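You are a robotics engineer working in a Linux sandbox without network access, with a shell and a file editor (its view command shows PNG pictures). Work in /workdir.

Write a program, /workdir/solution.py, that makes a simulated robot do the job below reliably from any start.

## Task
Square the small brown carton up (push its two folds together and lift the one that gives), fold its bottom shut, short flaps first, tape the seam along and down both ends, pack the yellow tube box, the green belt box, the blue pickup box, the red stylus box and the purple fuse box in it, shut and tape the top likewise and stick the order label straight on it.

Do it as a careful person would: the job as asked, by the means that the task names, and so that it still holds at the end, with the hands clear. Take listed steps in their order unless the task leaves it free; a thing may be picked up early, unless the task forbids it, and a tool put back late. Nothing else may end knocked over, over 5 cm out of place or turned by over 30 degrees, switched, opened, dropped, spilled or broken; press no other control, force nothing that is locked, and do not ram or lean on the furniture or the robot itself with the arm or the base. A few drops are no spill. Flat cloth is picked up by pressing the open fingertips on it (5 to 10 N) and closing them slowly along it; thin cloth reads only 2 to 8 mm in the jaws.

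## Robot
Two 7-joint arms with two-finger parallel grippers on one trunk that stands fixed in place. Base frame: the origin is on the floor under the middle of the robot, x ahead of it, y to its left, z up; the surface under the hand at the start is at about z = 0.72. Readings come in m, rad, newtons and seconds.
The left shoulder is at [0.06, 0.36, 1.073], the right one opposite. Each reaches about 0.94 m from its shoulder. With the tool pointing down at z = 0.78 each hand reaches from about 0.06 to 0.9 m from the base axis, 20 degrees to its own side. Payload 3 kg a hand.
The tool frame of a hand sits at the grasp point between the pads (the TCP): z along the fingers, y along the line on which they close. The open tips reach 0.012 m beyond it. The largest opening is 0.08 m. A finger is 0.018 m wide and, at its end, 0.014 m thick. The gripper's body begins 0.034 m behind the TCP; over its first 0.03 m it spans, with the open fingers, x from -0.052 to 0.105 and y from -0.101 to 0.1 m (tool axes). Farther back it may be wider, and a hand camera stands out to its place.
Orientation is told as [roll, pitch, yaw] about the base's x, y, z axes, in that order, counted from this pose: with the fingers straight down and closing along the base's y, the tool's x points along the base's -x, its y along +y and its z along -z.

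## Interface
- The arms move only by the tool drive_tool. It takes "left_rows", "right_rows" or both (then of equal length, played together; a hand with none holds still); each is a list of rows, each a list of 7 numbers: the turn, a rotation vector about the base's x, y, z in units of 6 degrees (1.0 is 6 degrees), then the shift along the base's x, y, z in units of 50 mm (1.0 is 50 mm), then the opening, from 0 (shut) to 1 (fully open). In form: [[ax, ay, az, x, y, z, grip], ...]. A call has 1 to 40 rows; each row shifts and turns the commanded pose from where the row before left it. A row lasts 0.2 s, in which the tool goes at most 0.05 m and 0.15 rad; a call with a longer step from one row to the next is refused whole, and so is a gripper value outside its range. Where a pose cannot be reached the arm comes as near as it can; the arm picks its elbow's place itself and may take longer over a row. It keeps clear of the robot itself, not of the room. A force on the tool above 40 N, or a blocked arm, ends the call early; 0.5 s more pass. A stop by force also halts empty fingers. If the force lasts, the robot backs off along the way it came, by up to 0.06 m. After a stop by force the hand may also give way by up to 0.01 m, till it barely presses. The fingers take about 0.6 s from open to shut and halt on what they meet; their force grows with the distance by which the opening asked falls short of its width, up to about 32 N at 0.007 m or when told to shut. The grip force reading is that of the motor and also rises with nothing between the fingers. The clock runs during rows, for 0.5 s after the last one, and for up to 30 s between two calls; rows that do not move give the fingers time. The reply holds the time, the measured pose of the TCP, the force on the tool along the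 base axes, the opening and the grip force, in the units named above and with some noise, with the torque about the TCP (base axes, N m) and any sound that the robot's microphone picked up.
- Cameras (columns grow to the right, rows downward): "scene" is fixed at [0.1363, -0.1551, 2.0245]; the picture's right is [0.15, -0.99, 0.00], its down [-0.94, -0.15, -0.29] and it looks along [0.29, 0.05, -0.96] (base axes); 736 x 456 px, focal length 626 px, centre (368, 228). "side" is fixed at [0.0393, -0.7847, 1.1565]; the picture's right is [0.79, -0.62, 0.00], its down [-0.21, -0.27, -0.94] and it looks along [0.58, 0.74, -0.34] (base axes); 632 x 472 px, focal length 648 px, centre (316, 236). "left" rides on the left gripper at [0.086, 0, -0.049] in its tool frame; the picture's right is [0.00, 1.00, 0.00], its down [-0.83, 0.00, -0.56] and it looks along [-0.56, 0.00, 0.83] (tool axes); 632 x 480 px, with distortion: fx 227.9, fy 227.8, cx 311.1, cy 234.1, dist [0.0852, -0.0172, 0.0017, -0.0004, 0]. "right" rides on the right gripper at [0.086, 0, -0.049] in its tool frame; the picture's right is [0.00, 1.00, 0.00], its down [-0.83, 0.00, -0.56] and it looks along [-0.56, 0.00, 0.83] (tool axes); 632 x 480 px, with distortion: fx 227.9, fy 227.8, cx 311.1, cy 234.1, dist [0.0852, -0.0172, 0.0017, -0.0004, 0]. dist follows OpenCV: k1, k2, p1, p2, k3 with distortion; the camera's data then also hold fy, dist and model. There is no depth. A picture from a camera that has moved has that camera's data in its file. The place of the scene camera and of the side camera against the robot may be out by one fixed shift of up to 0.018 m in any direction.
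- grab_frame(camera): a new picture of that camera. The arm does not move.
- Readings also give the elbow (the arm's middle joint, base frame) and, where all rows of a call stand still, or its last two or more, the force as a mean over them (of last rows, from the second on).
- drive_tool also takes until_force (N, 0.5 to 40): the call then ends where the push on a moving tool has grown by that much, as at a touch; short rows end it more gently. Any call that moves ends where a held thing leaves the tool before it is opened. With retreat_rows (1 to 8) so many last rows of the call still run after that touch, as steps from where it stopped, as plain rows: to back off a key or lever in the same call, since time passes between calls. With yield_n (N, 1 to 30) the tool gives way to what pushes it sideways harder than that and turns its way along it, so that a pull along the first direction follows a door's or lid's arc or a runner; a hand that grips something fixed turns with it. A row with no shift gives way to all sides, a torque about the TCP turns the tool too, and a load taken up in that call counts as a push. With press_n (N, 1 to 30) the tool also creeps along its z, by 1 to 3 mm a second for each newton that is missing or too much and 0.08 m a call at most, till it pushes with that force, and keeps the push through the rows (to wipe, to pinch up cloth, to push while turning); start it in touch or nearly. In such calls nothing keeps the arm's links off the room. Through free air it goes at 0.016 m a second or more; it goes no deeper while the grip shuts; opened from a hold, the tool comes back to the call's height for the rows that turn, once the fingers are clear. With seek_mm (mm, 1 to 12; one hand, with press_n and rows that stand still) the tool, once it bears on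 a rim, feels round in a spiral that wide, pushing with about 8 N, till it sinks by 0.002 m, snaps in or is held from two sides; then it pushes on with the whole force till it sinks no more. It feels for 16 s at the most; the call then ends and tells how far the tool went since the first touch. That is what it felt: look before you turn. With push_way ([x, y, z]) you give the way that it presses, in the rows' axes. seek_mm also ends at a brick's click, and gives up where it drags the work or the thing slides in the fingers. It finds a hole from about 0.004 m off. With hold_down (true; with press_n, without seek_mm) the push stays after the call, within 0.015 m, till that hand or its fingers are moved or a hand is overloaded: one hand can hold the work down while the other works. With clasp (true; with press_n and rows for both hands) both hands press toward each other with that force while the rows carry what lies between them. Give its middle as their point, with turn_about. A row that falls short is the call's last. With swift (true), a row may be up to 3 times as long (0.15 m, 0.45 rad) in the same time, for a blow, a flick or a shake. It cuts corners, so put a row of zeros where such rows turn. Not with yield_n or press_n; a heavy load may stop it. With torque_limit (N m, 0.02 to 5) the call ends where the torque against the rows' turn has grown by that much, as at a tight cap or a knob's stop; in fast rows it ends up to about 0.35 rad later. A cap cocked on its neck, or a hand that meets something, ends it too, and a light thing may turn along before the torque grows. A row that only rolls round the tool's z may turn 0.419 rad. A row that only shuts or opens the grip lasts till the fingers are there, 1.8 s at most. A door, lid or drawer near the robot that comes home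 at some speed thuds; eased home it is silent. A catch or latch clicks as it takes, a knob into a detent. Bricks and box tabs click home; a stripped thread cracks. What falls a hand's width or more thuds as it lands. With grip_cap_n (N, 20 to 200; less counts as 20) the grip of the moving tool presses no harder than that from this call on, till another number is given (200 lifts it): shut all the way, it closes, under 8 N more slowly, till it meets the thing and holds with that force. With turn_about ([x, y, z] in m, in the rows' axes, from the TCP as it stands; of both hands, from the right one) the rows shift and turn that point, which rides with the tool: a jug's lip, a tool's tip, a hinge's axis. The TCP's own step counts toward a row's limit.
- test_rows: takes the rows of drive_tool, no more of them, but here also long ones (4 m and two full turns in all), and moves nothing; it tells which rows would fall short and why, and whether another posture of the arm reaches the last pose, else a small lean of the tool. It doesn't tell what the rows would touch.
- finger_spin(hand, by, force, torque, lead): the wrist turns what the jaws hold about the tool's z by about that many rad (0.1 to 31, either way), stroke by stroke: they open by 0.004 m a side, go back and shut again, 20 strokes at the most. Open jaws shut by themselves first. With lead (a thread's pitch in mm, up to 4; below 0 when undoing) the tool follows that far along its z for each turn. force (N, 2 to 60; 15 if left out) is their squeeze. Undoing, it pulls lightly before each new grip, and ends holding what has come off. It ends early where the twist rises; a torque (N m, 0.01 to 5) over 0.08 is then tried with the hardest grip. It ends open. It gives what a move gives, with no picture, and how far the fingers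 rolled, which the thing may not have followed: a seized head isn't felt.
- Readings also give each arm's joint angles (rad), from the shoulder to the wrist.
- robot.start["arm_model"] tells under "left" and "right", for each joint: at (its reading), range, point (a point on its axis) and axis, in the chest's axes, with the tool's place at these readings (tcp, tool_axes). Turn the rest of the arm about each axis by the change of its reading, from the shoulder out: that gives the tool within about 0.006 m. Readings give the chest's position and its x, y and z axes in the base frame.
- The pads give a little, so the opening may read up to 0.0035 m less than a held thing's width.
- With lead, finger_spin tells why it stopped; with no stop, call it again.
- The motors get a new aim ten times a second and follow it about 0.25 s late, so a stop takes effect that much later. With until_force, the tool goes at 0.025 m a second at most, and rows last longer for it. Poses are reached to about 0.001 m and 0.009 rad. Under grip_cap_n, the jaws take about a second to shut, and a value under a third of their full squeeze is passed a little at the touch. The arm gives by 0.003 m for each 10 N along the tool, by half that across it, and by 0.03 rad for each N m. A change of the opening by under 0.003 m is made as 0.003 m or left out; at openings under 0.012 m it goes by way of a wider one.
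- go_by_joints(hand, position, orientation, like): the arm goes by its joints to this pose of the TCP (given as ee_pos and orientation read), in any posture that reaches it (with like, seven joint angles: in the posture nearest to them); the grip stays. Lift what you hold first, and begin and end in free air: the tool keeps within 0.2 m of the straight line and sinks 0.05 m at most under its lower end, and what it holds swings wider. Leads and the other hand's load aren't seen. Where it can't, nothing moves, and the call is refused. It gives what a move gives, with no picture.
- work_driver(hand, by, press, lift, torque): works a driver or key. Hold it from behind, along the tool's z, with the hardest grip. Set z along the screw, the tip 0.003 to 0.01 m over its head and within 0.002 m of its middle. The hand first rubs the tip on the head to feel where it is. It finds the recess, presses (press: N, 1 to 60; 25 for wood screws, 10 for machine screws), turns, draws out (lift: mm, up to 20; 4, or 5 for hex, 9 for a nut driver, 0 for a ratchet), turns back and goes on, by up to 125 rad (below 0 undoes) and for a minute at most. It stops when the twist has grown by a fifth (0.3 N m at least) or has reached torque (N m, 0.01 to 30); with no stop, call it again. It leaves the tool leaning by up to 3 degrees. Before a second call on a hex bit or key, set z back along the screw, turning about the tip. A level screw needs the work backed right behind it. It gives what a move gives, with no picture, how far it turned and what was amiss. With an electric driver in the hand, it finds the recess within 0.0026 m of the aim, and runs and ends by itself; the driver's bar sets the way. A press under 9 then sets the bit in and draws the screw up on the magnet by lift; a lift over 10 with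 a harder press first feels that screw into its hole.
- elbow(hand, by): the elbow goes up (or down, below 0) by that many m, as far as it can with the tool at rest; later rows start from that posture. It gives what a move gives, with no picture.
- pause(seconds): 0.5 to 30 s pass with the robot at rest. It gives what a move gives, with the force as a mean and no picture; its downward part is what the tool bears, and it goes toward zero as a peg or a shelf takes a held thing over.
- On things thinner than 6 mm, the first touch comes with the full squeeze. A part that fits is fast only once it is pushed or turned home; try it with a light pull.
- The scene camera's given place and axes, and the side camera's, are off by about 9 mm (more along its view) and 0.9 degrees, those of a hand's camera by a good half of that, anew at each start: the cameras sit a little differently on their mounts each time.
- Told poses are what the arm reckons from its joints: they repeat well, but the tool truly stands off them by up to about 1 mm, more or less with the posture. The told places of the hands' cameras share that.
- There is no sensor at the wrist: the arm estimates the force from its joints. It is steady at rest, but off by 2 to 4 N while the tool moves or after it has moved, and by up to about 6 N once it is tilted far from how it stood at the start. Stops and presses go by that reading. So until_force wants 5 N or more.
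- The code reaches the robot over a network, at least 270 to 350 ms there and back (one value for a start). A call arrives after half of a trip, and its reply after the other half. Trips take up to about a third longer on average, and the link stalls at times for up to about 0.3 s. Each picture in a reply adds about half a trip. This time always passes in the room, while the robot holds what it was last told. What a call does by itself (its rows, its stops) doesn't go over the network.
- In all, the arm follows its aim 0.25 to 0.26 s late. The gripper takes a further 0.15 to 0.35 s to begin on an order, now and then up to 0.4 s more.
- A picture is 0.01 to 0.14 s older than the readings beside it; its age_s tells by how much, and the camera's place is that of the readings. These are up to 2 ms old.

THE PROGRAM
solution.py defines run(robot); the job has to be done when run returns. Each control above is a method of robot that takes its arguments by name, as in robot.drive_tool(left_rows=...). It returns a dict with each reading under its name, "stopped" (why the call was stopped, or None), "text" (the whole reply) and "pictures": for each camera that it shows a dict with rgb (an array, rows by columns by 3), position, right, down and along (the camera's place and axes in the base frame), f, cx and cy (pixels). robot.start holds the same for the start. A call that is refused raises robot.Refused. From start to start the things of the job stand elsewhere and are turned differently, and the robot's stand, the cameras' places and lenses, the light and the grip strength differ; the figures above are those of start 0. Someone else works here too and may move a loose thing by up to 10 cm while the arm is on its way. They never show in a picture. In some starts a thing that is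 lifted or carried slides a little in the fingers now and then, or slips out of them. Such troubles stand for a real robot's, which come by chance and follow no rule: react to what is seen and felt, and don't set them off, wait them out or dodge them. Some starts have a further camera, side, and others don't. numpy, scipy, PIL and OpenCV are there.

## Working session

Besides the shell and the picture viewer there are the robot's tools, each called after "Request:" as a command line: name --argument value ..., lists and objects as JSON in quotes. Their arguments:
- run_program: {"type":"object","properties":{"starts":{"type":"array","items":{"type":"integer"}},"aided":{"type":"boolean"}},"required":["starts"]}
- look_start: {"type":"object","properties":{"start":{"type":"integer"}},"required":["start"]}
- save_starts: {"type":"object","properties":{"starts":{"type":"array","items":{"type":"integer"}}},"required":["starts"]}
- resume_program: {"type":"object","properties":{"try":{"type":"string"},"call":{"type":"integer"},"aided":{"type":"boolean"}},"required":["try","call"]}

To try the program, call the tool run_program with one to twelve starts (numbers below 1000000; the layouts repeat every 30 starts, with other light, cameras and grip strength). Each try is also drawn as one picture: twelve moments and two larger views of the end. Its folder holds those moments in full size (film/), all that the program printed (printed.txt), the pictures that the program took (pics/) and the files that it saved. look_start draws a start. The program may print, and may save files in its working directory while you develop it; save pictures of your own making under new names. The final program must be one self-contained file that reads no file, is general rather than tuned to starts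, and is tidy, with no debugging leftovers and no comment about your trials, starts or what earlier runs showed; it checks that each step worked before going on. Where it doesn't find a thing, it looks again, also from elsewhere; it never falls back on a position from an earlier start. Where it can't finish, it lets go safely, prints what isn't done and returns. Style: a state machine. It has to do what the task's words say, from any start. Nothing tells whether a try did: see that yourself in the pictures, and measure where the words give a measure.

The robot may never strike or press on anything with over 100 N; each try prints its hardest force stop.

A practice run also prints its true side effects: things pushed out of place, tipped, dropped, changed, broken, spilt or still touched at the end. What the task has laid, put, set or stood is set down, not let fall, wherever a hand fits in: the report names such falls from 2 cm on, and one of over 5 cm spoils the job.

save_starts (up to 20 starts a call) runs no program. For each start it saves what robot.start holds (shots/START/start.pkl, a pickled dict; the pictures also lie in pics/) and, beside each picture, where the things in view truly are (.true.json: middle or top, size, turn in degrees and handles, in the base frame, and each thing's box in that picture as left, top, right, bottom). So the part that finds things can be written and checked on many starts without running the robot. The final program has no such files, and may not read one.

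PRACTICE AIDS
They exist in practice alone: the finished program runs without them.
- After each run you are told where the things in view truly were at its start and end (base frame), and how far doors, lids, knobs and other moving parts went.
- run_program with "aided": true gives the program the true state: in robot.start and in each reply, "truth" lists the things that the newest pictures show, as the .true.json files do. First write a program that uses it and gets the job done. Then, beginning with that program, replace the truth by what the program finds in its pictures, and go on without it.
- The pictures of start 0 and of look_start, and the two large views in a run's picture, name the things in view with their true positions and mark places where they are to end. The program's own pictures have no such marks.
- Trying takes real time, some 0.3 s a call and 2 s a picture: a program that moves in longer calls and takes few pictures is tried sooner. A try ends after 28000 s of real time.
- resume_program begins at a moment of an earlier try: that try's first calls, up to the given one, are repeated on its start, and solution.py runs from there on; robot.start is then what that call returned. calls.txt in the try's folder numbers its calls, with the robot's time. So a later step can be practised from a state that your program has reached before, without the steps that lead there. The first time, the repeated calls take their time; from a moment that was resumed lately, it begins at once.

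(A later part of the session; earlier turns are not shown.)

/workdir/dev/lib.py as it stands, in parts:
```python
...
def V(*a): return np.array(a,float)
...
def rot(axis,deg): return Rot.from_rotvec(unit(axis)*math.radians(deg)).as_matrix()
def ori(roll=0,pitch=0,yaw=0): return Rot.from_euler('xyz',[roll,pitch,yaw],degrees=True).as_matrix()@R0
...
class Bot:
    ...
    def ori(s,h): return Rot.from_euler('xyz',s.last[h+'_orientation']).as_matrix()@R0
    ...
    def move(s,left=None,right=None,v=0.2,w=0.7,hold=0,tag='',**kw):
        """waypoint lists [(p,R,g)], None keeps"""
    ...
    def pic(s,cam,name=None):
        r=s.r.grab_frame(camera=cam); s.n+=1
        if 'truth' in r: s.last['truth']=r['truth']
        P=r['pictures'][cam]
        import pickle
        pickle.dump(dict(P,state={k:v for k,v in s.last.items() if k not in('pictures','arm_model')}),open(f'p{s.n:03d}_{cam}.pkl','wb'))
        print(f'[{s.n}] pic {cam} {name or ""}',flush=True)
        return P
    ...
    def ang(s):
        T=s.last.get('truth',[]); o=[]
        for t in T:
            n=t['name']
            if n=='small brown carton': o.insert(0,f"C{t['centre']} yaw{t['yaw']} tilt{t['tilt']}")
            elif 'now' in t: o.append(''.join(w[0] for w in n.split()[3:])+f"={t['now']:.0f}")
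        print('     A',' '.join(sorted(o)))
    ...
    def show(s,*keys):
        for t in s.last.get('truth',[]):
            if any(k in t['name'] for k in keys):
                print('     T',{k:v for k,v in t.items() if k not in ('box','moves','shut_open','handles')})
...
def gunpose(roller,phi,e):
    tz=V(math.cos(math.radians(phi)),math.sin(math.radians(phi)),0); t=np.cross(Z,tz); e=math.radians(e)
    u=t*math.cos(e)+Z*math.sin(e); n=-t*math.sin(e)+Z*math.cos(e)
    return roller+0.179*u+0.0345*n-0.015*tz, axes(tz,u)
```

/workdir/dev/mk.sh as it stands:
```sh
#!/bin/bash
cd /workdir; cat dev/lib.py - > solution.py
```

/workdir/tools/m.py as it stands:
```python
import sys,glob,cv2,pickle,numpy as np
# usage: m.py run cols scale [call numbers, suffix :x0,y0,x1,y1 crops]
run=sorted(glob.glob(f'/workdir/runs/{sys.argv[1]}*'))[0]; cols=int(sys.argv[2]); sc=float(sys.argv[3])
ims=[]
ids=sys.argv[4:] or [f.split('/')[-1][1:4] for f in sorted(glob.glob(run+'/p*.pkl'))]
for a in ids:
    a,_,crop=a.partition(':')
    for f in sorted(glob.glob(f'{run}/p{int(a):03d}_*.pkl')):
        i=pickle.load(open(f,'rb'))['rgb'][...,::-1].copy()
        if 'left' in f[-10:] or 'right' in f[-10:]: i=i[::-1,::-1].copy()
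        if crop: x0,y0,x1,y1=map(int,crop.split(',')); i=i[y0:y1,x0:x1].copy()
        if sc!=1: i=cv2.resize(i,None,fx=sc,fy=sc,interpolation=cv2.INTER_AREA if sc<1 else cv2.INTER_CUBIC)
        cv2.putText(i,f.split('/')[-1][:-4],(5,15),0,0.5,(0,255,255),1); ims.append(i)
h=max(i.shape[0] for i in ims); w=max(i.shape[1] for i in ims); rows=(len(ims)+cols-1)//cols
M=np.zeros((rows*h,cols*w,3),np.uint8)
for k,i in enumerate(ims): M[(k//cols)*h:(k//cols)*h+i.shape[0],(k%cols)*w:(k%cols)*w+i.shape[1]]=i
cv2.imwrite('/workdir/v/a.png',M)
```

Request:
run_program --starts '[0]' --aided true

```text
start 0: the program ran to its end; ended at 24 s after 8 calls; force stops 0; side effects: sc carton left bottom is still touched; sc gun is still touched; picture: runs/013_start0/film.png
truly, at the start (base frame, m): small brown carton middle [0.528, -0.084, 0.732], turned -90.0 degrees; yellow tube box middle [0.679, 0.102, 0.747], turned -90.0 degrees; small brown carton inside top [0.491, -0.084, 0.801], turned -90.0 degrees; green belt box middle [0.599, 0.103, 0.741], turned -90.0 degrees; blue pickup box middle [0.514, 0.148, 0.747], turned -90.0 degrees; red stylus box middle [0.513, 0.068, 0.743], turned -90.0 degrees; purple fuse box middle [0.434, 0.104, 0.741], turned -90.0 degrees; order label middle [0.614, -0.41, 0.805], turned -90.0 degrees; small brown carton back wall middle [0.527, -0.219, 0.74], turned to 178.0 degrees (shut 90.0, open 0.0); small brown carton back top flap middle [0.604, -0.22, 0.74], turned to 0.0 degrees (shut 90.0, open 0.0); small brown carton right wall middle [0.527, -0.252, 0.734], turned to 2.0 degrees (shut 90.0, open 0.0); small brown carton right top flap middle [0.6, -0.252, 0.734], turned to -0.0 degrees (shut 90.0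, open 0.0); packing job board middle [0.552, -0.202, 0.725], turned -90.0 degrees; small brown carton back bottom flap middle [0.449, -0.219, 0.74], turned to 0.0 degrees (shut 90.0, open 0.0); small brown carton right bottom flap middle [0.453, -0.251, 0.734], turned to -0.0 degrees (shut 90.0, open 0.0); label feeder middle [0.652, -0.41, 0.767], turned -90.0 degrees
truly, at the end (base frame, m): small brown carton middle [0.528, -0.084, 0.732], turned -90.0 degrees; yellow tube box middle [0.679, 0.102, 0.747], turned -90.0 degrees; small brown carton inside top [0.491, -0.084, 0.801], turned -90.0 degrees; green belt box middle [0.599, 0.103, 0.741], turned -90.0 degrees; blue pickup box middle [0.514, 0.148, 0.747], turned -90.0 degrees; red stylus box middle [0.513, 0.068, 0.743], turned -90.0 degrees; purple fuse box middle [0.434, 0.104, 0.741], turned -90.0 degrees; order label middle [0.614, -0.41, 0.805], turned -90.0 degrees; small brown carton left bottom flap middle [0.454, -0.051, 0.738], turned to 0.4 degrees (shut 90.0, open 0.0); red tape gun middle [0.531, -0.124, 0.898], turned 60.0 degrees; small brown carton front bottom flap middle [0.45, -0.084, 0.732], turned to -0.0 degrees (shut 90.0, open 0.0); small brown carton left wall middle [0.528, -0.052, 0.738], turned to 2.0 degrees (shut 90.0, open 0.0); small brown carton left top flap middle [0.601, -0.052, 0.738], turned to 0.0 degrees (shut 90.0, open 0.0); small brown carton front top flap middle [0.605, -0.085, 0.732], turned to 0.0 degrees (shut 90.0, open 0.0); small brown carton back wall middle [0.527, -0.219, 0.74], turned to 178.0 degrees (shut 90.0, open 0.0); small brown carton back bottom flap middle [0.449, -0.219, 0.74], turned to 0.0 degrees (shut 90.0, open 0.0)
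truly, parts that move: small brown carton back wall turns from 90 (shut) to 0 (open) degrees: 178 at the start, 178 to 178 on the way, 178 at the end; small brown carton back top flap turns from 90 (shut) to 0 (open) degrees: 0 at the start, 0 to 0 on the way, 0 at the end; small brown carton right wall turns from 90 (shut) to 0 (open) degrees: 2 at the start, 2 to 2 on the way, 2 at the end; small brown carton right top flap turns from 90 (shut) to 0 (open) degrees: -0 at the start, -0 to -0 on the way, -0 at the end; small brown carton back bottom flap turns from 90 (shut) to 0 (open) degrees: 0 at the start, 0 to 0 on the way, 0 at the end; small brown carton right bottom flap turns from 90 (shut) to 0 (open) degrees: -0 at the start, -0 to -0 on the way, -0 at the end; small brown carton left bottom flap turns from 90 (shut) to 0 (open) degrees: 0 at the start, 0 to 0.4 on the way, 0.4 at the end; small brown carton front bottom flap turns from 90 (shut) to 0 (open) degrees: 0 at the start, 0 to 0 on the way, -0 at the end
[1] right right rows=32 real=19.8 t=7.1 stop=None 
     r p=[0.5895, -0.5204, 0.7739] e=[-0.5  0.6 -0.1] er=[0.1 0.3 0. ] F=[2.8, 1.8, 0.4] T=[-0.25, 0.22, 0.06] w=0.04 gf=0.0 q=[-0.412, 0.555, 0.105, 2.173, -0.133, 0.426, -3.342]
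[2] right right rows=5 real=19.8 t=9.4 stop=None 
     r p=[0.5891, -0.5204, 0.774] e=[-0.9  0.6  0. ] er=[ 0.1  0.2 -0.1] F=[1.75, 2.66, 1.12] T=[-0.39, -0.1, 0.0] w=0.0218 gf=31.6 q=[-0.412, 0.553, 0.105, 2.175, -0.131, 0.422, -3.341]
[3] both left+right rows=37 real=58.7 t=17.6 stop=None 
     l p=[0.4388, -0.0218, 0.7616] e=[-1.2 -1.8 -0.4] er=[-0.3 -0.2 -0.2] F=[-0.4, 1.1, -0.4] T=[-0.09, 0.07, 0.33] w=0.0 gf=24.7 q=[0.421, 0.602, 0.401, 2.206, 1.513, 0.166, 0.803]
     r p=[0.5257, -0.1611, 0.9405] e=[-0.1  0.8  0.1] er=[-0.4  0.3  0. ] F=[1.7, 4.4, -3.4] T=[-0.26, 0.1, 0.53] w=0.0218 gf=31.7 q=[0.309, 0.873, -0.29, 1.47, 0.915, 2.314, -0.154]
[4] left left rows=8 real=12.8 t=19.5 stop=stopped in row 5 (left hand): the force on the tool changed by as much as was asked; the commanded pose now lies on the row's line, as far along as the tool got ["stopped in row 5 (left hand): the force on the tool changed by as much as was asked; the commanded pose now lies on the row's line, as far along as the tool got"]
     l p=[0.4386, -0.021, 0.7533] e=[-1.4 -1.  13.3] er=[-0.3 -0.2 -0.1] F=[-0.9, 0.8, 0.3] T=[-0.13, 0.06, 0.34] w=0.0 gf=25.3 q=[0.419, 0.627, 0.403, 2.19, 1.538, 0.159, 0.77]
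[5] pic side 
     T {'name': 'red tape gun', 'centre': [0.531, -0.124, 0.92], 'size': [0.307, 0.125, 0.058], 'yaw': 60.0, 'tilt': 90, 'foot_top_z': [0.758, 1.081]}
[6] pic right 
[7] right right rows=12 real=26.2 t=23.4 stop=stopped in row 10 (right hand): the force on the tool changed by as much as was asked; the commanded pose now lies on the row's line, as far along as the tool got ["stopped in row 10 (right hand): the force on the tool changed by as much as was asked; the commanded pose now lies on the row's line, as far along as the tool got"]
     r p=[0.5265, -0.1617, 0.9185] e=[ 0.7  0.2 13.1] er=[ 0.5 -0.7  0.1] F=[1.4, 3.7, -1.7] T=[-0.03, -0.04, 0.61] w=0.0218 gf=32.1 q=[0.298, 0.911, -0.276, 1.452, 0.902, 2.288, -0.195]
[8] pic side 
     T {'name': 'red tape gun', 'centre': [0.531, -0.124, 0.898], 'size': [0.307, 0.125, 0.058], 'yaw': 60.0, 'tilt': 90, 'foot_top_z': [0.736, 1.059]}
```

```bash
cd /workdir; python3 tools/m.py 013 2 1
```

```text
(no output)
```

View /workdir/v/a.png

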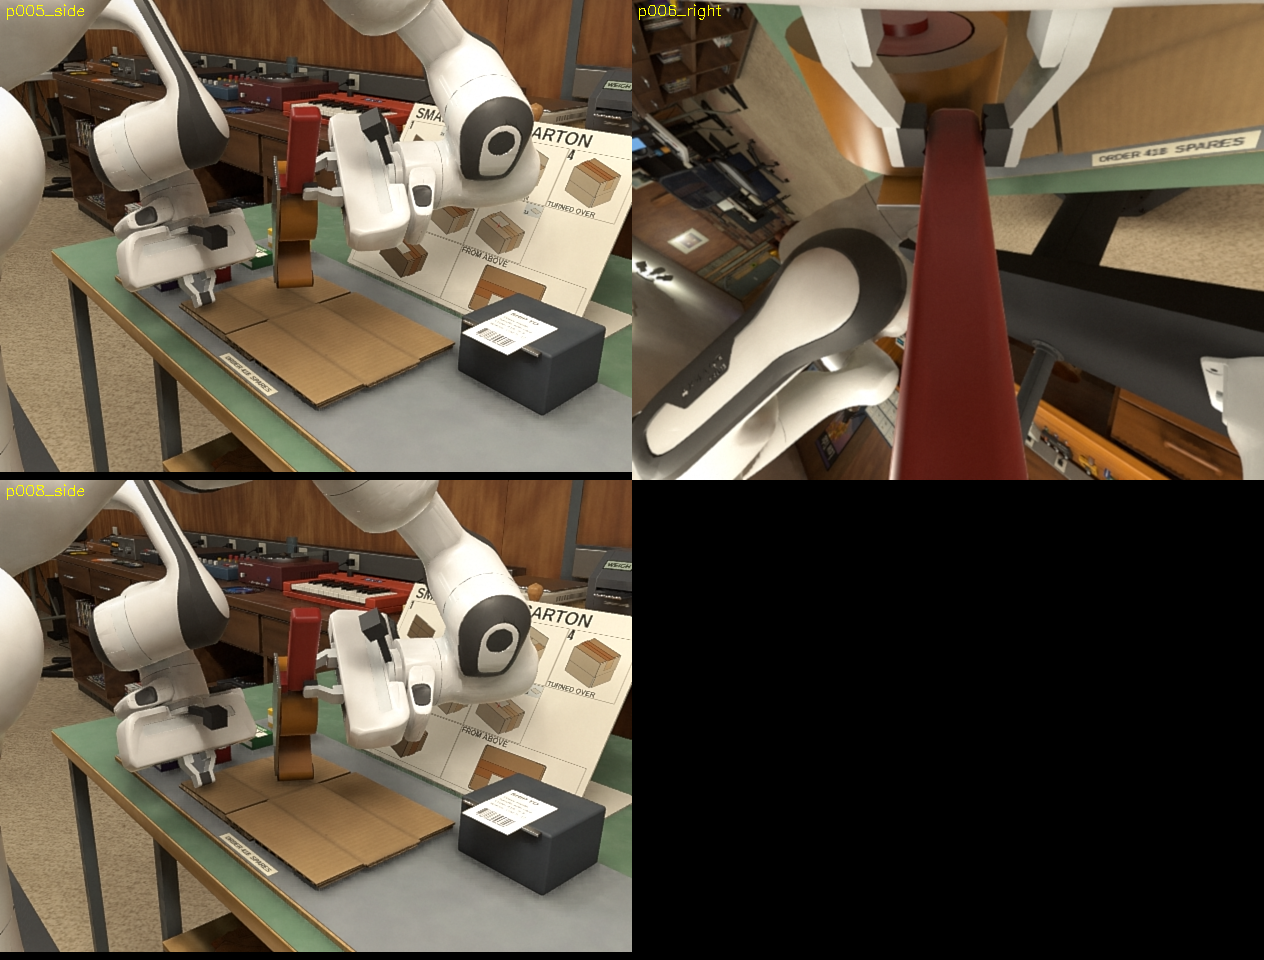

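```bash
cd /workdir; dev/mk.sh <<'E'
def run(robot):
    b=Bot(robot); b.g['left']=b.g['right']=0
    t=np.cross(Z,V(math.cos(2.618),math.sin(2.618),0))
    p0=V(0.55,-0.09,0.7515)
    b.move(left=[(b.p['left']-V(0,0,0.005),)],right=[gunpose(p0,150,55)],v=0.02,hold=2,tag='both')
    for s in (0.02,0.06,0.12):
        b.move(right=[gunpose(p0+s*t,150,55)],v=0.04,hold=0,tag='both'); 
    b.pic('side'); b.show('gun','tape'); b.ang()
    p1=p0+0.12*t
    b.move(right=[gunpose(p1,150,e) for e in (70,85,100,110)],tag='right',w=0.5); b.pic('side'); b.show('gun')
E
```

```text
(no output)
```

Request:
resume_program --try "runs/013_start0" --call 8 --aided true

```text
start 0: the program ran to its end; ended at 36 s after 7 calls; force stops 0; side effects: sc carton left bottom is still touched; sc gun is still touched; picture: runs/014_start0/film.png
truly, at the start (base frame, m): small brown carton middle [0.528, -0.084, 0.732], turned -90.0 degrees; yellow tube box middle [0.679, 0.102, 0.747], turned -90.0 degrees; small brown carton inside top [0.491, -0.084, 0.801], turned -90.0 degrees; green belt box middle [0.599, 0.103, 0.741], turned -90.0 degrees; blue pickup box middle [0.514, 0.148, 0.747], turned -90.0 degrees; red stylus box middle [0.513, 0.068, 0.743], turned -90.0 degrees; purple fuse box middle [0.434, 0.104, 0.741], turned -90.0 degrees; order label middle [0.614, -0.41, 0.805], turned -90.0 degrees; small brown carton back wall middle [0.527, -0.219, 0.74], turned to 178.0 degrees (shut 90.0, open 0.0); small brown carton back top flap middle [0.604, -0.22, 0.74], turned to 0.0 degrees (shut 90.0, open 0.0); small brown carton right wall middle [0.527, -0.252, 0.734], turned to 2.0 degrees (shut 90.0, open 0.0); small brown carton right top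 flap middle [0.6, -0.252, 0.734], turned to -0.0 degrees (shut 90.0, open 0.0); packing job board middle [0.552, -0.202, 0.725], turned -90.0 degrees; small brown carton back bottom flap middle [0.449, -0.219, 0.74], turned to 0.0 degrees (shut 90.0, open 0.0); small brown carton right bottom flap middle [0.453, -0.251, 0.734], turned to -0.0 degrees (shut 90.0, open 0.0); label feeder middle [0.652, -0.41, 0.767], turned -90.0 degrees
truly, at the end (base frame, m): small brown carton middle [0.528, -0.084, 0.732], turned -90.0 degrees; yellow tube box middle [0.679, 0.102, 0.747], turned -90.0 degrees; small brown carton inside top [0.491, -0.084, 0.801], turned -90.0 degrees; green belt box middle [0.599, 0.103, 0.741], turned -90.0 degrees; blue pickup box middle [0.514, 0.148, 0.747], turned -90.0 degrees; red stylus box middle [0.513, 0.068, 0.743], turned -90.0 degrees; purple fuse box middle [0.434, 0.104, 0.741], turned -90.0 degrees; order label middle [0.614, -0.41, 0.805], turned -90.0 degrees; small brown carton left bottom flap middle [0.454, -0.051, 0.738], turned to 0.5 degrees (shut 90.0, open 0.0); red tape gun middle [0.537, -0.111, 0.867], turned -121.0 degrees; small brown carton front bottom flap middle [0.45, -0.084, 0.732], turned to 0.0 degrees (shut 90.0, open 0.0); small brown carton left wall middle [0.528, -0.052, 0.738], turned to 2.0 degrees (shut 90.0, open 0.0); small brown carton left top flap middle [0.602, -0.052, 0.738], turned to 0.0 degrees (shut 90.0, open 0.0); small brown carton front top flap middle [0.605, -0.085, 0.732], turned to 0.0 degrees (shut 90.0, open 0.0); small brown carton back wall middle [0.527, -0.219, 0.74], turned to 178.0 degrees (shut 90.0, open 0.0); small brown carton back bottom flap middle [0.449, -0.219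, 0.74], turned to 0.0 degrees (shut 90.0, open 0.0)
truly, parts that move: small brown carton back wall turns from 90 (shut) to 0 (open) degrees: 178 at the start, 178 to 178 on the way, 178 at the end; small brown carton back top flap turns from 90 (shut) to 0 (open) degrees: 0 at the start, 0 to 0 on the way, 0 at the end; small brown carton right wall turns from 90 (shut) to 0 (open) degrees: 2 at the start, 2 to 2 on the way, 2 at the end; small brown carton right top flap turns from 90 (shut) to 0 (open) degrees: -0 at the start, -0 to -0 on the way, -0 at the end; small brown carton back bottom flap turns from 90 (shut) to 0 (open) degrees: 0 at the start, 0 to 0 on the way, 0 at the end; small brown carton right bottom flap turns from 90 (shut) to 0 (open) degrees: -0 at the start, -0 to -0 on the way, -0 at the end; small brown carton left bottom flap turns from 90 (shut) to 0 (open) degrees: 0 at the start, 0 to 0.5 on the way, 0.5 at the end; small brown carton front bottom flap turns from 90 (shut) to 0 (open) degrees: 0 at the start, 0 to 0 on the way, 0 at the end
[1] both left+right rows=4 real=16.3 t=25.5 stop=None 
     l p=[0.4388, -0.0212, 0.7531] e=[0.  0.  4.7] er=[-0.1 -0.  -0. ] F=[-3.11, 1.56, 12.04] T=[-0.11, 0.09, 0.35] w=0.0 gf=24.8
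     r p=[0.5251, -0.1615, 0.9195] e=[-0.7  0.4  1.6] er=[-0.1  0.1 -0. ] F=[1.85, 3.99, 0.26] T=[0.13, 0.04, 0.55] w=0.0218 gf=31.8
[2] both right rows=3 real=12.8 t=26.9 stop=None 
     l p=[0.4389, -0.0212, 0.7531] e=[0.1 0.  4.7] er=[-0.1 -0.  -0. ] F=[-2.9, 1.6, 12.3] T=[-0.11, 0.09, 0.37] w=0.0 gf=25.1
     r p=[0.5151, -0.1782, 0.9193] e=[-0.7  1.1  1.4] er=[ 0.4 -0.2  0. ] F=[2.9, 5.9, 2.3] T=[0.46, -0.11, 0.67] w=0.0218 gf=32.2
[3] both right rows=5 real=16.4 t=28.8 stop=None 
     l p=[0.4389, -0.0212, 0.7531] e=[0.1 0.  4.7] er=[-0.1 -0.  -0. ] F=[-2.8, 1.7, 12.4] T=[-0.09, 0.09, 0.3] w=0.0 gf=24.6
     r p=[0.495, -0.2138, 0.9197] e=[-0.8  0.1  1.8] er=[ 0.2 -0.   0.1] F=[3.0, 6.1, 2.6] T=[0.54, -0.15, 0.68] w=0.0218 gf=31.8
[4] both right rows=8 real=26.0 t=31.2 stop=None 
     l p=[0.439, -0.0213, 0.7531] e=[ 0.2 -0.1  4.7] er=[-0.1 -0.1 -0.1] F=[-2.5, 0.8, 12.1] T=[-0.12, 0.07, 0.34] w=0.0 gf=25.5
     r p=[0.4654, -0.2654, 0.9195] e=[-0.4  0.5  1.6] er=[ 0.3 -0.2 -0.1] F=[1.8, 6.4, 2.6] T=[0.43, -0.13, 0.68] w=0.0218 gf=32.1
[5] pic side 
     T {'name': 'red tape gun', 'centre': [0.47, -0.227, 0.899], 'size': [0.307, 0.125, 0.058], 'yaw': 61.0, 'tilt': 90, 'foot_top_z': [0.737, 1.06]}
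     A C[0.528, -0.084, 0.732] yaw-90.0 tilt0 bbf=0 fbf=0 ftf=0 lbf=0 ltf=0 lw=2 rbf=-0
[6] right right rows=11 real=36.0 t=34.8 stop=None 
     r p=[0.549, -0.1194, 0.9086] e=[-0.8  0.9  0.7] er=[-1.3  0.6 -0.1] F=[0.5, 6.2, 0.2] T=[-0.35, 0.26, 0.69] w=0.0218 gf=32.4
[7] pic side 
     T {'name': 'red tape gun', 'centre': [0.537, -0.111, 0.867], 'size': [0.307, 0.125, 0.058], 'yaw': -121.0, 'tilt': 90, 'foot_top_z': [0.701, 1.033]}
```

```bash
cd /workdir; python3 tools/m.py 014 2 2 5:150,100,480,420 7:150,100,480,420
```

```text
(no output)
```

View /workdir/v/a.png

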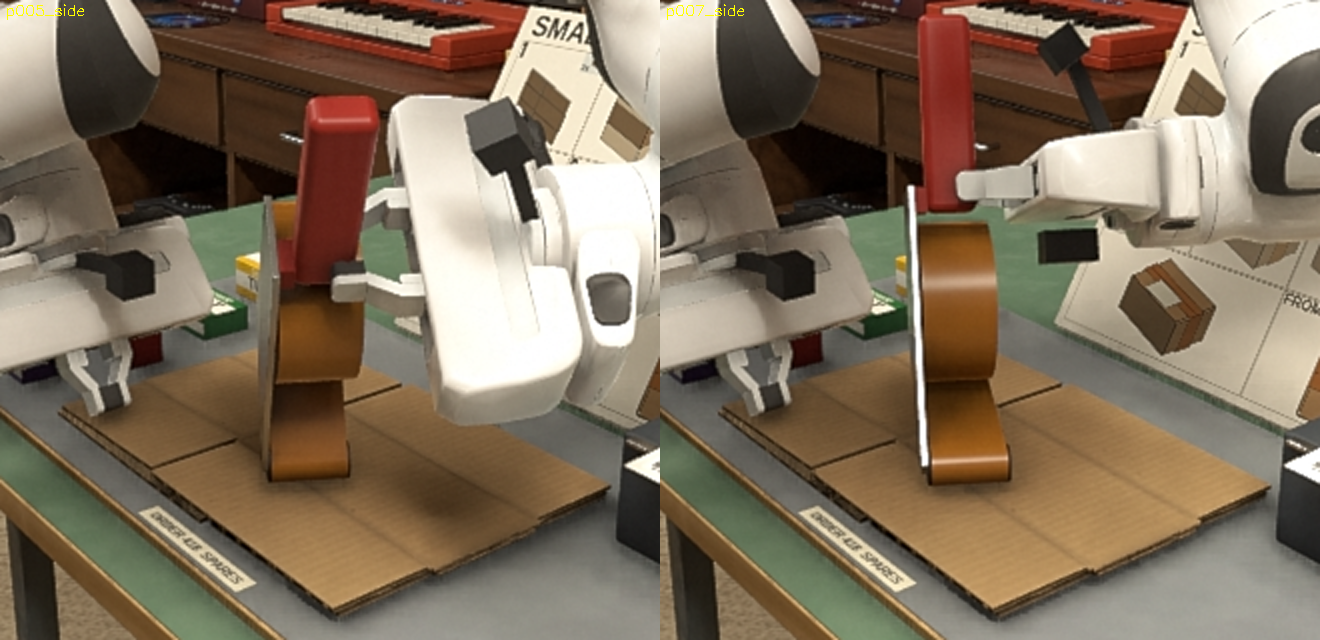

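```bash
cd /workdir; dev/mk.sh <<'E'
def run(robot):
    b=Bot(robot); b.g['left']=b.g['right']=0
    t=np.cross(Z,V(math.cos(2.618),math.sin(2.618),0))
    p0=V(0.55,-0.09,0.7515)
    b.move(left=[(b.p['left']-V(0,0,0.005),)],right=[gunpose(p0+V(0,0,0.01),150,55),gunpose(p0+V(0,0,0.01)+0.05*t,150,78),gunpose(p0+0.05*t+V(0,0,0.002),150,78)],v=[0.1,0.2,0.03],tag='both')
    p0=p0+0.05*t-V(0,0,0.004)
    b.move(right=[gunpose(p0,150,78)],v=0.02,hold=4,tag='right')
    b.move(right=[gunpose(p0+0.08*t,150,78)],v=0.04,hold=0,tag='right'); b.pic('side'); b.show('gun')
    b.move(right=[gunpose(p0+0.0*t,150,78)],v=0.04,hold=0,tag='right'); b.pic('side'); b.show('gun')
E
```

```text
(no output)
```

Request:
resume_program --try "runs/013_start0" --call 8 --aided true

```text
start 0: the program ran to its end; ended at 35 s after 6 calls; force stops 0; side effects: sc carton left bottom is still touched; sc gun is still touched; picture: runs/015_start0/film.png
truly, at the start (base frame, m): small brown carton middle [0.528, -0.084, 0.732], turned -90.0 degrees; yellow tube box middle [0.679, 0.102, 0.747], turned -90.0 degrees; small brown carton inside top [0.491, -0.084, 0.801], turned -90.0 degrees; green belt box middle [0.599, 0.103, 0.741], turned -90.0 degrees; blue pickup box middle [0.514, 0.148, 0.747], turned -90.0 degrees; red stylus box middle [0.513, 0.068, 0.743], turned -90.0 degrees; purple fuse box middle [0.434, 0.104, 0.741], turned -90.0 degrees; order label middle [0.614, -0.41, 0.805], turned -90.0 degrees; small brown carton back wall middle [0.527, -0.219, 0.74], turned to 178.0 degrees (shut 90.0, open 0.0); small brown carton back top flap middle [0.604, -0.22, 0.74], turned to 0.0 degrees (shut 90.0, open 0.0); small brown carton right wall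 middle [0.527, -0.252, 0.734], turned to 2.0 degrees (shut 90.0, open 0.0); small brown carton right top flap middle [0.6, -0.252, 0.734], turned to -0.0 degrees (shut 90.0, open 0.0); packing job board middle [0.552, -0.202, 0.725], turned -90.0 degrees; small brown carton back bottom flap middle [0.449, -0.219, 0.74], turned to 0.0 degrees (shut 90.0, open 0.0); small brown carton right bottom flap middle [0.453, -0.251, 0.734], turned to -0.0 degrees (shut 90.0, open 0.0); label feeder middle [0.652, -0.41, 0.767], turned -90.0 degrees
truly, at the end (base frame, m): small brown carton middle [0.528, -0.084, 0.732], turned -90.0 degrees; yellow tube box middle [0.679, 0.102, 0.747], turned -90.0 degrees; small brown carton inside top [0.491, -0.084, 0.801], turned -90.0 degrees; green belt box middle [0.599, 0.103, 0.741], turned -90.0 degrees; blue pickup box middle [0.514, 0.148, 0.747], turned -90.0 degrees; red stylus box middle [0.513, 0.068, 0.743], turned -90.0 degrees; purple fuse box middle [0.434, 0.104, 0.741], turned -90.0 degrees; order label middle [0.614, -0.41, 0.805], turned -90.0 degrees; small brown carton left bottom flap middle [0.454, -0.051, 0.738], turned to 0.4 degrees (shut 90.0, open 0.0); red tape gun middle [0.534, -0.116, 0.903], turned 63.0 degrees; small brown carton front bottom flap middle [0.45, -0.084, 0.732], turned to 0.0 degrees (shut 90.0, open 0.0); small brown carton left wall middle [0.528, -0.052, 0.738], turned to 2.0 degrees (shut 90.0, open 0.0); small brown carton left top flap middle [0.602, -0.052, 0.738], turned to 0.0 degrees (shut 90.0, open 0.0); small brown carton back bottom flap middle [0.45, -0.219, 0.74], turned to 0.0 degrees (shut 90.0, open 0.0); small brown carton back wall middle [0.527, -0.219, 0.74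], turned to 178.0 degrees (shut 90.0, open 0.0); packing job board middle [0.552, -0.202, 0.725], turned -90.0 degrees
truly, parts that move: small brown carton back wall turns from 90 (shut) to 0 (open) degrees: 178 at the start, 178 to 178 on the way, 178 at the end; small brown carton back top flap turns from 90 (shut) to 0 (open) degrees: 0 at the start, 0 to 0 on the way, 0 at the end; small brown carton right wall turns from 90 (shut) to 0 (open) degrees: 2 at the start, 2 to 2 on the way, 2 at the end; small brown carton right top flap turns from 90 (shut) to 0 (open) degrees: -0 at the start, -0 to -0 on the way, -0 at the end; small brown carton back bottom flap turns from 90 (shut) to 0 (open) degrees: 0 at the start, 0 to 0 on the way, 0 at the end; small brown carton right bottom flap turns from 90 (shut) to 0 (open) degrees: -0 at the start, -0 to -0 on the way, 0 at the end; small brown carton left bottom flap turns from 90 (shut) to 0 (open) degrees: 0.4 at the start, 0.4 to 0.5 on the way, 0.4 at the end; small brown carton front bottom flap turns from 90 (shut) to 0 (open) degrees: -0 at the start, -0 to 0.1 on the way, 0 at the end
[1] both left+right rows=6 real=21.1 t=25.9 stop=None 
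     l p=[0.4389, -0.0212, 0.7531] e=[0.1 0.  4.7] er=[-0.1 -0.  -0. ] F=[-2.9, 1.3, 11.7] T=[-0.14, 0.09, 0.32] w=0.0 gf=24.8
     r p=[0.5353, -0.1439, 0.9364] e=[-1.  -0.1  0.6] er=[-0.1  0.6 -0.2] F=[2.3, 4.7, -0.2] T=[-0.12, -0.12, 0.6] w=0.0218 gf=31.7
[2] right right rows=6 real=21.5 t=27.9 stop=None 
     r p=[0.5354, -0.1434, 0.9364] e=[-0.9  0.4  6.6] er=[-0.4  0.6  0. ] F=[1.93, 3.25, 16.79] T=[-0.34, -0.06, 0.61] w=0.0218 gf=32.2
[3] right right rows=10 real=29.2 t=30.8 stop=None 
     r p=[0.4955, -0.211, 0.9362] e=[-0.8  2.1  6.4] er=[ 0.5 -0.2 -0. ] F=[3.9, 7.7, 17.3] T=[0.44, -0.2, 0.76] w=0.0218 gf=31.8
[4] pic side 
     T {'name': 'red tape gun', 'centre': [0.495, -0.182, 0.903], 'size': [0.307, 0.125, 0.058], 'yaw': 62.0, 'tilt': 90, 'foot_top_z': [0.74, 1.067]}
[5] right right rows=10 real=32.3 t=34.1 stop=None 
     r p=[0.5354, -0.1441, 0.9366] e=[-0.9 -0.3  6.8] er=[-0.8  0.6  0. ] F=[-0.7, 3.7, 15.2] T=[-0.43, 0.29, 0.57] w=0.0218 gf=31.7
[6] pic side 
     T {'name': 'red tape gun', 'centre': [0.534, -0.116, 0.903], 'size': [0.307, 0.125, 0.058], 'yaw': 63.0, 'tilt': 91, 'foot_top_z': [0.74, 1.065]}
```

```bash
cd /workdir; python3 tools/m.py 015 2 2 4:150,100,480,420 6:150,100,480,420
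```

```text
(no output)
```

View /workdir/v/a.png

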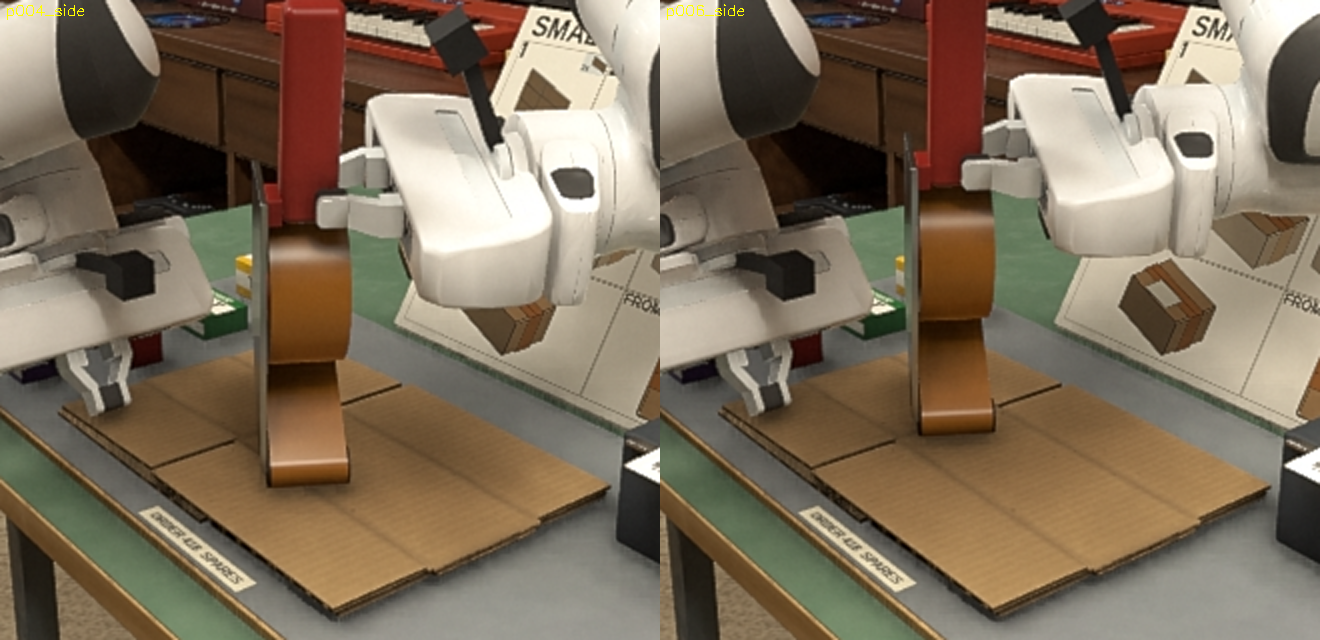

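```bash
cd /workdir; cut -c1-200 runs/010_start0/printed.txt | sed -n 1,32p; dev/mk.sh <<'E'
def run(robot):
    b=Bot(robot); b.g['left']=0; b.g['right']=1
    b.p['left']=b.p['left']-V(0.0021,0.0049,-0.0004); b.p['right']=b.p['right']-V(0.0002,-0.0016,0.0026)
    b.R['left']=rot(X,-38)@ori(yaw=90); b.R['right']=ori(roll=12)
    pl=b.p['left'].copy(); pr=b.p['right'].copy()
    def at(be):
        t=math.radians(be); return (pl+0.2*V(0,math.cos(t)-1,math.sin(t)),)
    def go(bs,v=0.06):
        b.move(left=[at(x) for x in bs],v=v,tag='both',hold=1); b.ang()
    go([8,16]); go([24,32]); go([40,46]); b.pic('side'); b.ang()
    go([38,30,22]); go([14,6]);b.pic('side'); b.ang()
    b.move(left=[(b.p['left']+V(0,0.06,0.0),)],right=[(b.p['right']+V(0,-0.03,0.03),)],v=0.04,hold=3); b.ang(); b.pic('side')
E
```

```text
[1] both left+right rows=20 real=11.2 t=4.7 stop=None 
     l p=[0.5281, 0.03, 0.7433] e=[ 0.1  0.  -0.7] er=[-0.   0.1  0.1] F=[-0.1, 0.1, -0.2] T=[-0.12, -0.11, 0.19] w=0.0 gf=24.9 q=[0.972, 0.702, -0.319, 2.059, 0.485, 0.454, 1.854]
     r p=[0.5128, -0.2868, 0.7569] e=[-0.2  0.6  0.3] er=[0.2 0.1 0.1] F=[0.0, 3.3, -0.1] T=[-0.34, -0.1, 0.05] w=0.08 gf=0.1 q=[-0.01, 0.454, 0.18, 2.466, 0.592, 0.237, -0.429]
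[2] pic side 
[3] both th=2 left+right rows=5 real=8.2 t=7.0 stop=None 
     l p=[0.529, 0.0245, 0.7437] e=[ 1.  10.1 -0.3] er=[0.7 0.2 0.3] F=[-3.5, 23.99, 5.31] T=[0.04, -0.15, 0.05] w=0.0 gf=24.3
     r p=[0.5127, -0.2806, 0.7573] e=[-0.3 -8.7  0.7] er=[-0.8  0.  -0.6] F=[-0.28, -21.59, -0.9] T=[-0.55, -0.1, 0.05] w=0.0801 gf=0.1
     A C[0.528, -0.084, 0.732] yaw-91.0 tilt0 bbf=0 bw=178 lbf=0 ltf=0 lw=2 rbf=-0 rw=2
[4] both th=20 left+right rows=12 real=20.6 t=10.3 stop=None 
     l p=[0.5283, 0.0178, 0.7434] e=[ 0.3  4.6 -0.8] er=[ 0.1 -0.1  0.2] F=[-0.99, 9.21, -1.75] T=[-0.03, -0.17, -0.01] w=0.0 gf=24.6
     r p=[0.513, -0.2817, 0.7989] e=[ 0.  -2.8  0.9] er=[-0.2  0.  -0.2] F=[1.09, -5.15, -0.2] T=[-0.46, -0.06, 0.11] w=0.08 gf=0.1
     A C[0.528, -0.092, 0.732] yaw-90.0 tilt0 bbf=0 btf=0 bw=161 lbf=0 ltf=0 lw=19 rbf=-0 rw=19
[5] both th=50 left+right rows=8 real=14.7 t=12.7 stop=None 
     l p=[0.5289, -0.0238, 0.7456] e=[ 0.9  4.7 -1. ] er=[0.2 0.  0.2] F=[-0.73, 10.56, -1.96] T=[-0.26, 0.03, 0.11] w=0.0 gf=24.6
     r p=[0.5138, -0.284, 0.8581] e=[ 0.8 -2.2  2.8] er=[-0.5 -0.1 -0.1] F=[-0.01, -5.7, 5.41] T=[-0.52, -0.03, -0.02] w=0.08 gf=0.1
     A C[0.529, -0.136, 0.735] yaw-90.0 tilt2 bbf=0 btf=0 bw=127 lbf=0 ltf=0 lw=53 rbf=-0 rw=53
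[6] both th=70 left+right rows=6 real=12.5 t=14.8 stop=None 
     l p=[0.5301, -0.0645, 0.7466] e=[ 2.1  4.9 -0.4] er=[-0.3 -0.2  0.2] F=[-1.08, 10.91, -1.15] T=[-0.63, -0.3, 0.05] w=0.0 gf=24.9
     r p=[0.5132, -0.284, 0.8813] e=[ 0.2 -1.6  2.6] er=[-0.6 -0.2 -0.4] F=[-0.45, -4.88, 3.51] T=[-0.56, -0.04, 0.0] w=0.08 gf=0.1
     A C[0.529, -0.179, 0.737] yaw-91.0 tilt3 bbf=0 btf=0 bw=105 lbf=0 ltf=0 lw=75 rbf=-0 rw=75
[7] pic side 
[8]  right rows=11 real=15.2 t=18.3 stop=None 
     r p=[0.5125, -0.342, 0.8789] e=[-0.5  0.4  0.2] er=[-0.  -0.1 -0.1] F=[1.61, 1.97, 0.16] T=[-0.27, 0.06, 0.13] w=0.08 gf=0.2
     A C[0.527, -0.184, 0.741] yaw-89.0 tilt5 bbf=0 btf=0 bw=139 lbf=0 ltf=0 lw=41 rbf=-0 rw=41
[9] pic side 
[10] pic scene 
     A C[0.527, -0.184, 0.741] yaw-89.0 tilt5 bbf=0 btf=0 bw=140 lbf=0 ltf=0 lw=40 rbf=-0 rw=40
```

Request:
resume_program --try "runs/010_start0" --call 6 --aided true

```text
start 0: the program ran to its end; ended at 31 s after 9 calls; force stops 2, the hardest at 50 N; side effects: none; picture: runs/016_start0/film.png
truly, at the start (base frame, m): small brown carton middle [0.528, -0.084, 0.732], turned -90.0 degrees; yellow tube box middle [0.679, 0.102, 0.747], turned -90.0 degrees; small brown carton inside top [0.491, -0.084, 0.801], turned -90.0 degrees; green belt box middle [0.599, 0.103, 0.741], turned -90.0 degrees; blue pickup box middle [0.514, 0.148, 0.747], turned -90.0 degrees; red stylus box middle [0.513, 0.068, 0.743], turned -90.0 degrees; purple fuse box middle [0.434, 0.104, 0.741], turned -90.0 degrees; order label middle [0.614, -0.41, 0.805], turned -90.0 degrees; small brown carton back wall middle [0.527, -0.219, 0.74], turned to 178.0 degrees (shut 90.0, open 0.0); small brown carton back top flap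 middle [0.604, -0.22, 0.74], turned to 0.0 degrees (shut 90.0, open 0.0); small brown carton right wall middle [0.527, -0.252, 0.734], turned to 2.0 degrees (shut 90.0, open 0.0); small brown carton right top flap middle [0.6, -0.252, 0.734], turned to -0.0 degrees (shut 90.0, open 0.0); packing job board middle [0.552, -0.202, 0.725], turned -90.0 degrees; small brown carton back bottom flap middle [0.449, -0.219, 0.74], turned to 0.0 degrees (shut 90.0, open 0.0); small brown carton right bottom flap middle [0.453, -0.251, 0.734], turned to -0.0 degrees (shut 90.0, open 0.0); label feeder middle [0.652, -0.41, 0.767], turned -90.0 degrees
truly, at the end (base frame, m): small brown carton middle [0.535, -0.182, 0.734], turned -86.0 degrees; yellow tube box middle [0.679, 0.102, 0.747], turned -90.0 degrees; small brown carton inside top [0.497, -0.184, 0.803], turned -86.0 degrees; green belt box middle [0.599, 0.103, 0.741], turned -90.0 degrees; blue pickup box middle [0.514, 0.148, 0.747], turned -90.0 degrees; red stylus box middle [0.513, 0.068, 0.743], turned -90.0 degrees; purple fuse box middle [0.434, 0.104, 0.741], turned -90.0 degrees; order label middle [0.614, -0.41, 0.805], turned -90.0 degrees; small brown carton left wall middle [0.53, -0.129, 0.783], turned to 43.5 degrees (shut 90.0, open 0.0); small brown carton back wall middle [0.541, -0.278, 0.832], turned to 136.5 degrees (shut 90.0, open 0.0); small brown carton back bottom flap middle [0.463, -0.284, 0.831], turned to 0.0 degrees (shut 90.0, open 0.0); small brown carton left top flap middle [0.604, -0.124, 0.784], turned to 0.0 degrees (shut 90.0, open 0.0); small brown carton left bottom flap middle [0.457, -0.135, 0.782], turned to 0.0 degrees (shut 90.0, open 0.0); small brown carton back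 top flap middle [0.618, -0.272, 0.834], turned to -1.2 degrees (shut 90.0, open 0.0); small brown carton right wall middle [0.545, -0.331, 0.783], turned to 43.5 degrees (shut 90.0, open 0.0); small brown carton right bottom flap middle [0.472, -0.337, 0.782], turned to -0.0 degrees (shut 90.0, open 0.0)
truly, parts that move: small brown carton back wall turns from 90 (shut) to 0 (open) degrees: 178 at the start, 90.9 to 178 on the way, 136.5 at the end; small brown carton back top flap turns from 90 (shut) to 0 (open) degrees: 0 at the start, -1.4 to 0 on the way, -1.2 at the end; small brown carton right wall turns from 90 (shut) to 0 (open) degrees: 2 at the start, 2 to 89.1 on the way, 43.5 at the end; small brown carton right top flap turns from 90 (shut) to 0 (open) degrees: -0 at the start, -0 to -0 on the way, -0 at the end; small brown carton back bottom flap turns from 90 (shut) to 0 (open) degrees: 0 at the start, 0 to 0 on the way, 0 at the end; small brown carton right bottom flap turns from 90 (shut) to 0 (open) degrees: -0 at the start, -0 to -0 on the way, -0 at the end; small brown carton left wall turns from 90 (shut) to 0 (open) degrees: 2 at the start, 2 to 89.1 on the way, 43.5 at the end; small brown carton left bottom flap turns from 90 (shut) to 0 (open) degrees: 0 at the start, 0 to 0 on the way, 0 at the end
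-0.1  0.3  0.5] F=[-0.4, 2.2, -2.1] T=[-0.07, -0.15, -0.06] w=0.0 gf=24.5
     r p=[0.5149, -0.2853, 0.8933] e=[ 1.8 -3.1 14.3] er=[ 3.2 -0.6  0.2] F=[1.6, 3.5, 0.5] T=[-0.39, 0.04, 0.1] w=0.08 gf=0.0
     A C[0.531, -0.183, 0.764] yaw-91.0 tilt18 bbf=0 btf=0 bw=116 lbf=0 ltf=0 lw=64 rbf=-0 rw=64
[3] both left rows=11 real=13.1 t=20.7 stop=stopped in row 9 (right hand): the force on the tool passed its limit at 50 N (the readings are from after the stop); the commanded pose is now the measured one ['stopped in row 9 (right hand): the force on the tool passed its limit at 50 N (the readings are from after the stop); the commanded pose is now the measured one']
     l p=[0.5335, -0.0904, 0.8529] e=[  5.5  40.2 -38. ] er=[2.  0.3 1.1] F=[-0.9, 6.2, -2.8] T=[-0.26, -0.27, 0.25] w=0.0 gf=24.4
     r p=[0.517, -0.2988, 0.9067] e=[  3.9 -16.6  27.7] er=[ 5.5 -1.5 -0.6] F=[-1.4, -1.4, 2.3] T=[-0.06, -0.26, 0.06] w=0.0757 gf=0.0
     A C[0.536, -0.192, 0.798] yaw-87.0 tilt29 bbf=0 btf=-1 bw=117 ftf=0 lbf=0 ltf=0 lw=63 rw=63
[4] pic side 
     A C[0.536, -0.192, 0.799] yaw-86.0 tilt30 bbf=0 btf=-1 bw=117 ftf=0 lbf=0 ltf=0 lw=63 rw=63
[5] both left rows=10 real=20.9 t=24.1 stop=None 
     l p=[0.5275, -0.0861, 0.8235] e=[-0.5 -2.   1.6] er=[-0.4  0.1 -0.1] F=[-0.5, 1.1, -0.7] T=[-0.03, -0.15, 0.17] w=0.0 gf=25.0
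     r p=[0.517, -0.2987, 0.9062] e=[  3.9 -16.5  27.2] er=[ 4.7 -1.5 -0.5] F=[-0.3, 2.6, -1.4] T=[-0.22, -0.2, 0.12] w=0.076 gf=0.1
     A C[0.533, -0.193, 0.781] yaw-85.0 tilt23 bbf=0 btf=-1 bw=119 ftf=0 lbf=0 ltf=0 lw=61 rw=61
[6] both left rows=7 real=12.6 t=26.4 stop=None 
     l p=[0.5274, -0.0732, 0.7695] e=[-0.6 -2.6  1.6] er=[-0.4 -0.  -0.1] F=[-0.4, 1.0, -0.7] T=[-0.22, -0.08, 0.29] w=0.0 gf=24.4
     r p=[0.517, -0.2987, 0.9062] e=[  3.9 -16.5  27.2] er=[ 4.7 -1.5 -0.5] F=[-0.2, 2.5, -1.4] T=[-0.2, -0.19, 0.12] w=0.076 gf=0.0
     A C[0.532, -0.188, 0.754] yaw-86.0 tilt9 bbf=0 btf=-1 bw=136 ftf=0 lbf=0 ltf=0 lw=44 rw=44
[7] pic side 
     A C[0.532, -0.188, 0.754] yaw-86.0 tilt9 bbf=0 btf=-1 bw=136 ftf=0 lbf=0 ltf=0 lw=44 rw=44
[8]  left+right rows=11 real=15.1 t=29.9 stop=None 
     l p=[0.527, -0.0129, 0.769] e=[-1.  -2.3  1.1] er=[-0.4  0.1 -0.1] F=[-0.64, -0.2, -0.75] T=[-0.15, -0.15, 0.23] w=0.0 gf=24.4
     r p=[0.5169, -0.329, 0.9362] e=[  3.8 -16.8  27.2] er=[ 4.7 -1.5 -0.5] F=[0.7, 3.08, -0.41] T=[-0.23, 0.01, 0.05] w=0.08 gf=0.0
     A C[0.535, -0.182, 0.734] yaw-86.0 tilt1 bbf=0 btf=-1 bw=136 lbf=0 ltf=0 lw=44 rbf=-0 rw=44
[9] pic side
```

```bash
cd /workdir; python3 tools/m.py 016 3 0.9
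```

```text
(no output)
```

View /workdir/v/a.png

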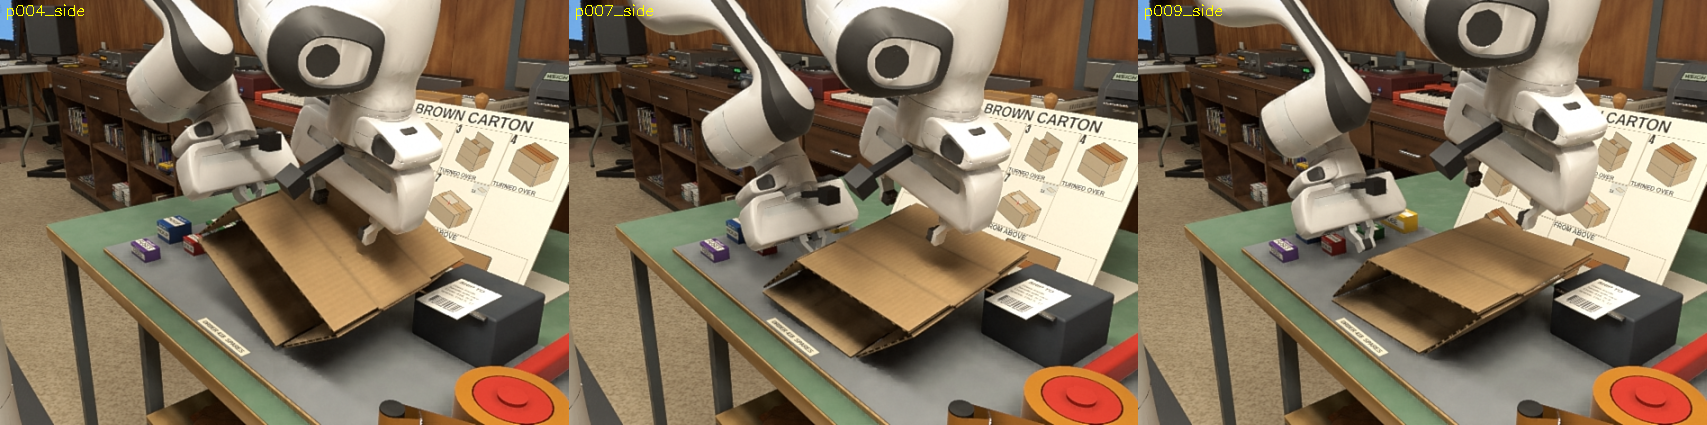

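```bash
cd /workdir; dev/mk.sh <<'E'
def run(robot):
    b=Bot(robot); b.g['left']=0; b.g['right']=1
    tl=V(0.009,0,0.012); tr=V(0,-0.04,0.012)
    b.p['left']=b.p['left']-V(0.0021,0.0049,-0.0004); b.p['right']=b.p['right']-V(0.0002,-0.0016,0.0026)
    b.R['left']=rot(X,-38)@ori(yaw=90); b.R['right']=ori(roll=12)
    def corners(ph,be,sh):
        H=V(0,-0.279+sh,0.7335); ph=math.radians(ph); be=math.radians(be)
        return H+0.2*V(0,math.cos(be),math.sin(be)),H+0.135*V(0,-math.cos(ph),math.sin(ph))
    l0,r0=corners(72,3,0); el=b.p['left']+b.R['left']@tl-l0; er=b.p['right']+b.R['right']@tr-r0
    def at(ph,be,sh,a,r,rel=0):
        l,q=corners(ph,be,sh); Rl=rot(X,-a)@ori(yaw=90); Rr=ori(roll=r)
        return (l+el-Rl@tl+V(0,rel,0),Rl,0),(q+er-Rr@tr-V(0,rel,0),Rr,1)
    def go(W,v=0.06):
        W=[at(*w) for w in W]; b.move(left=[w[0] for w in W],right=[w[1] for w in W],v=v,w=0.4,tag=f'both',hold=1); b.ang()
    go([(74,10,0.005,40,20),(76,18,0.01,42,28)])
    go([(80,27,0.015,46,37),(84,36,0.02,50,46)]); b.pic('side');b.ang()
    go([(82,24,0.02,50,40),(80,12,0.02,52,30)]); b.pic('side');b.ang()
    go([(80,4,0.02,56,20,0.005)]);  
    b.move(right=[(b.p['right']+V(0,-0.04,0.02),)],left=[(b.p['left']+V(0,0.05,0.01),)],v=0.04,hold=3); b.ang(); b.pic('side');b.ang()
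E
```

```text
(no output)
```

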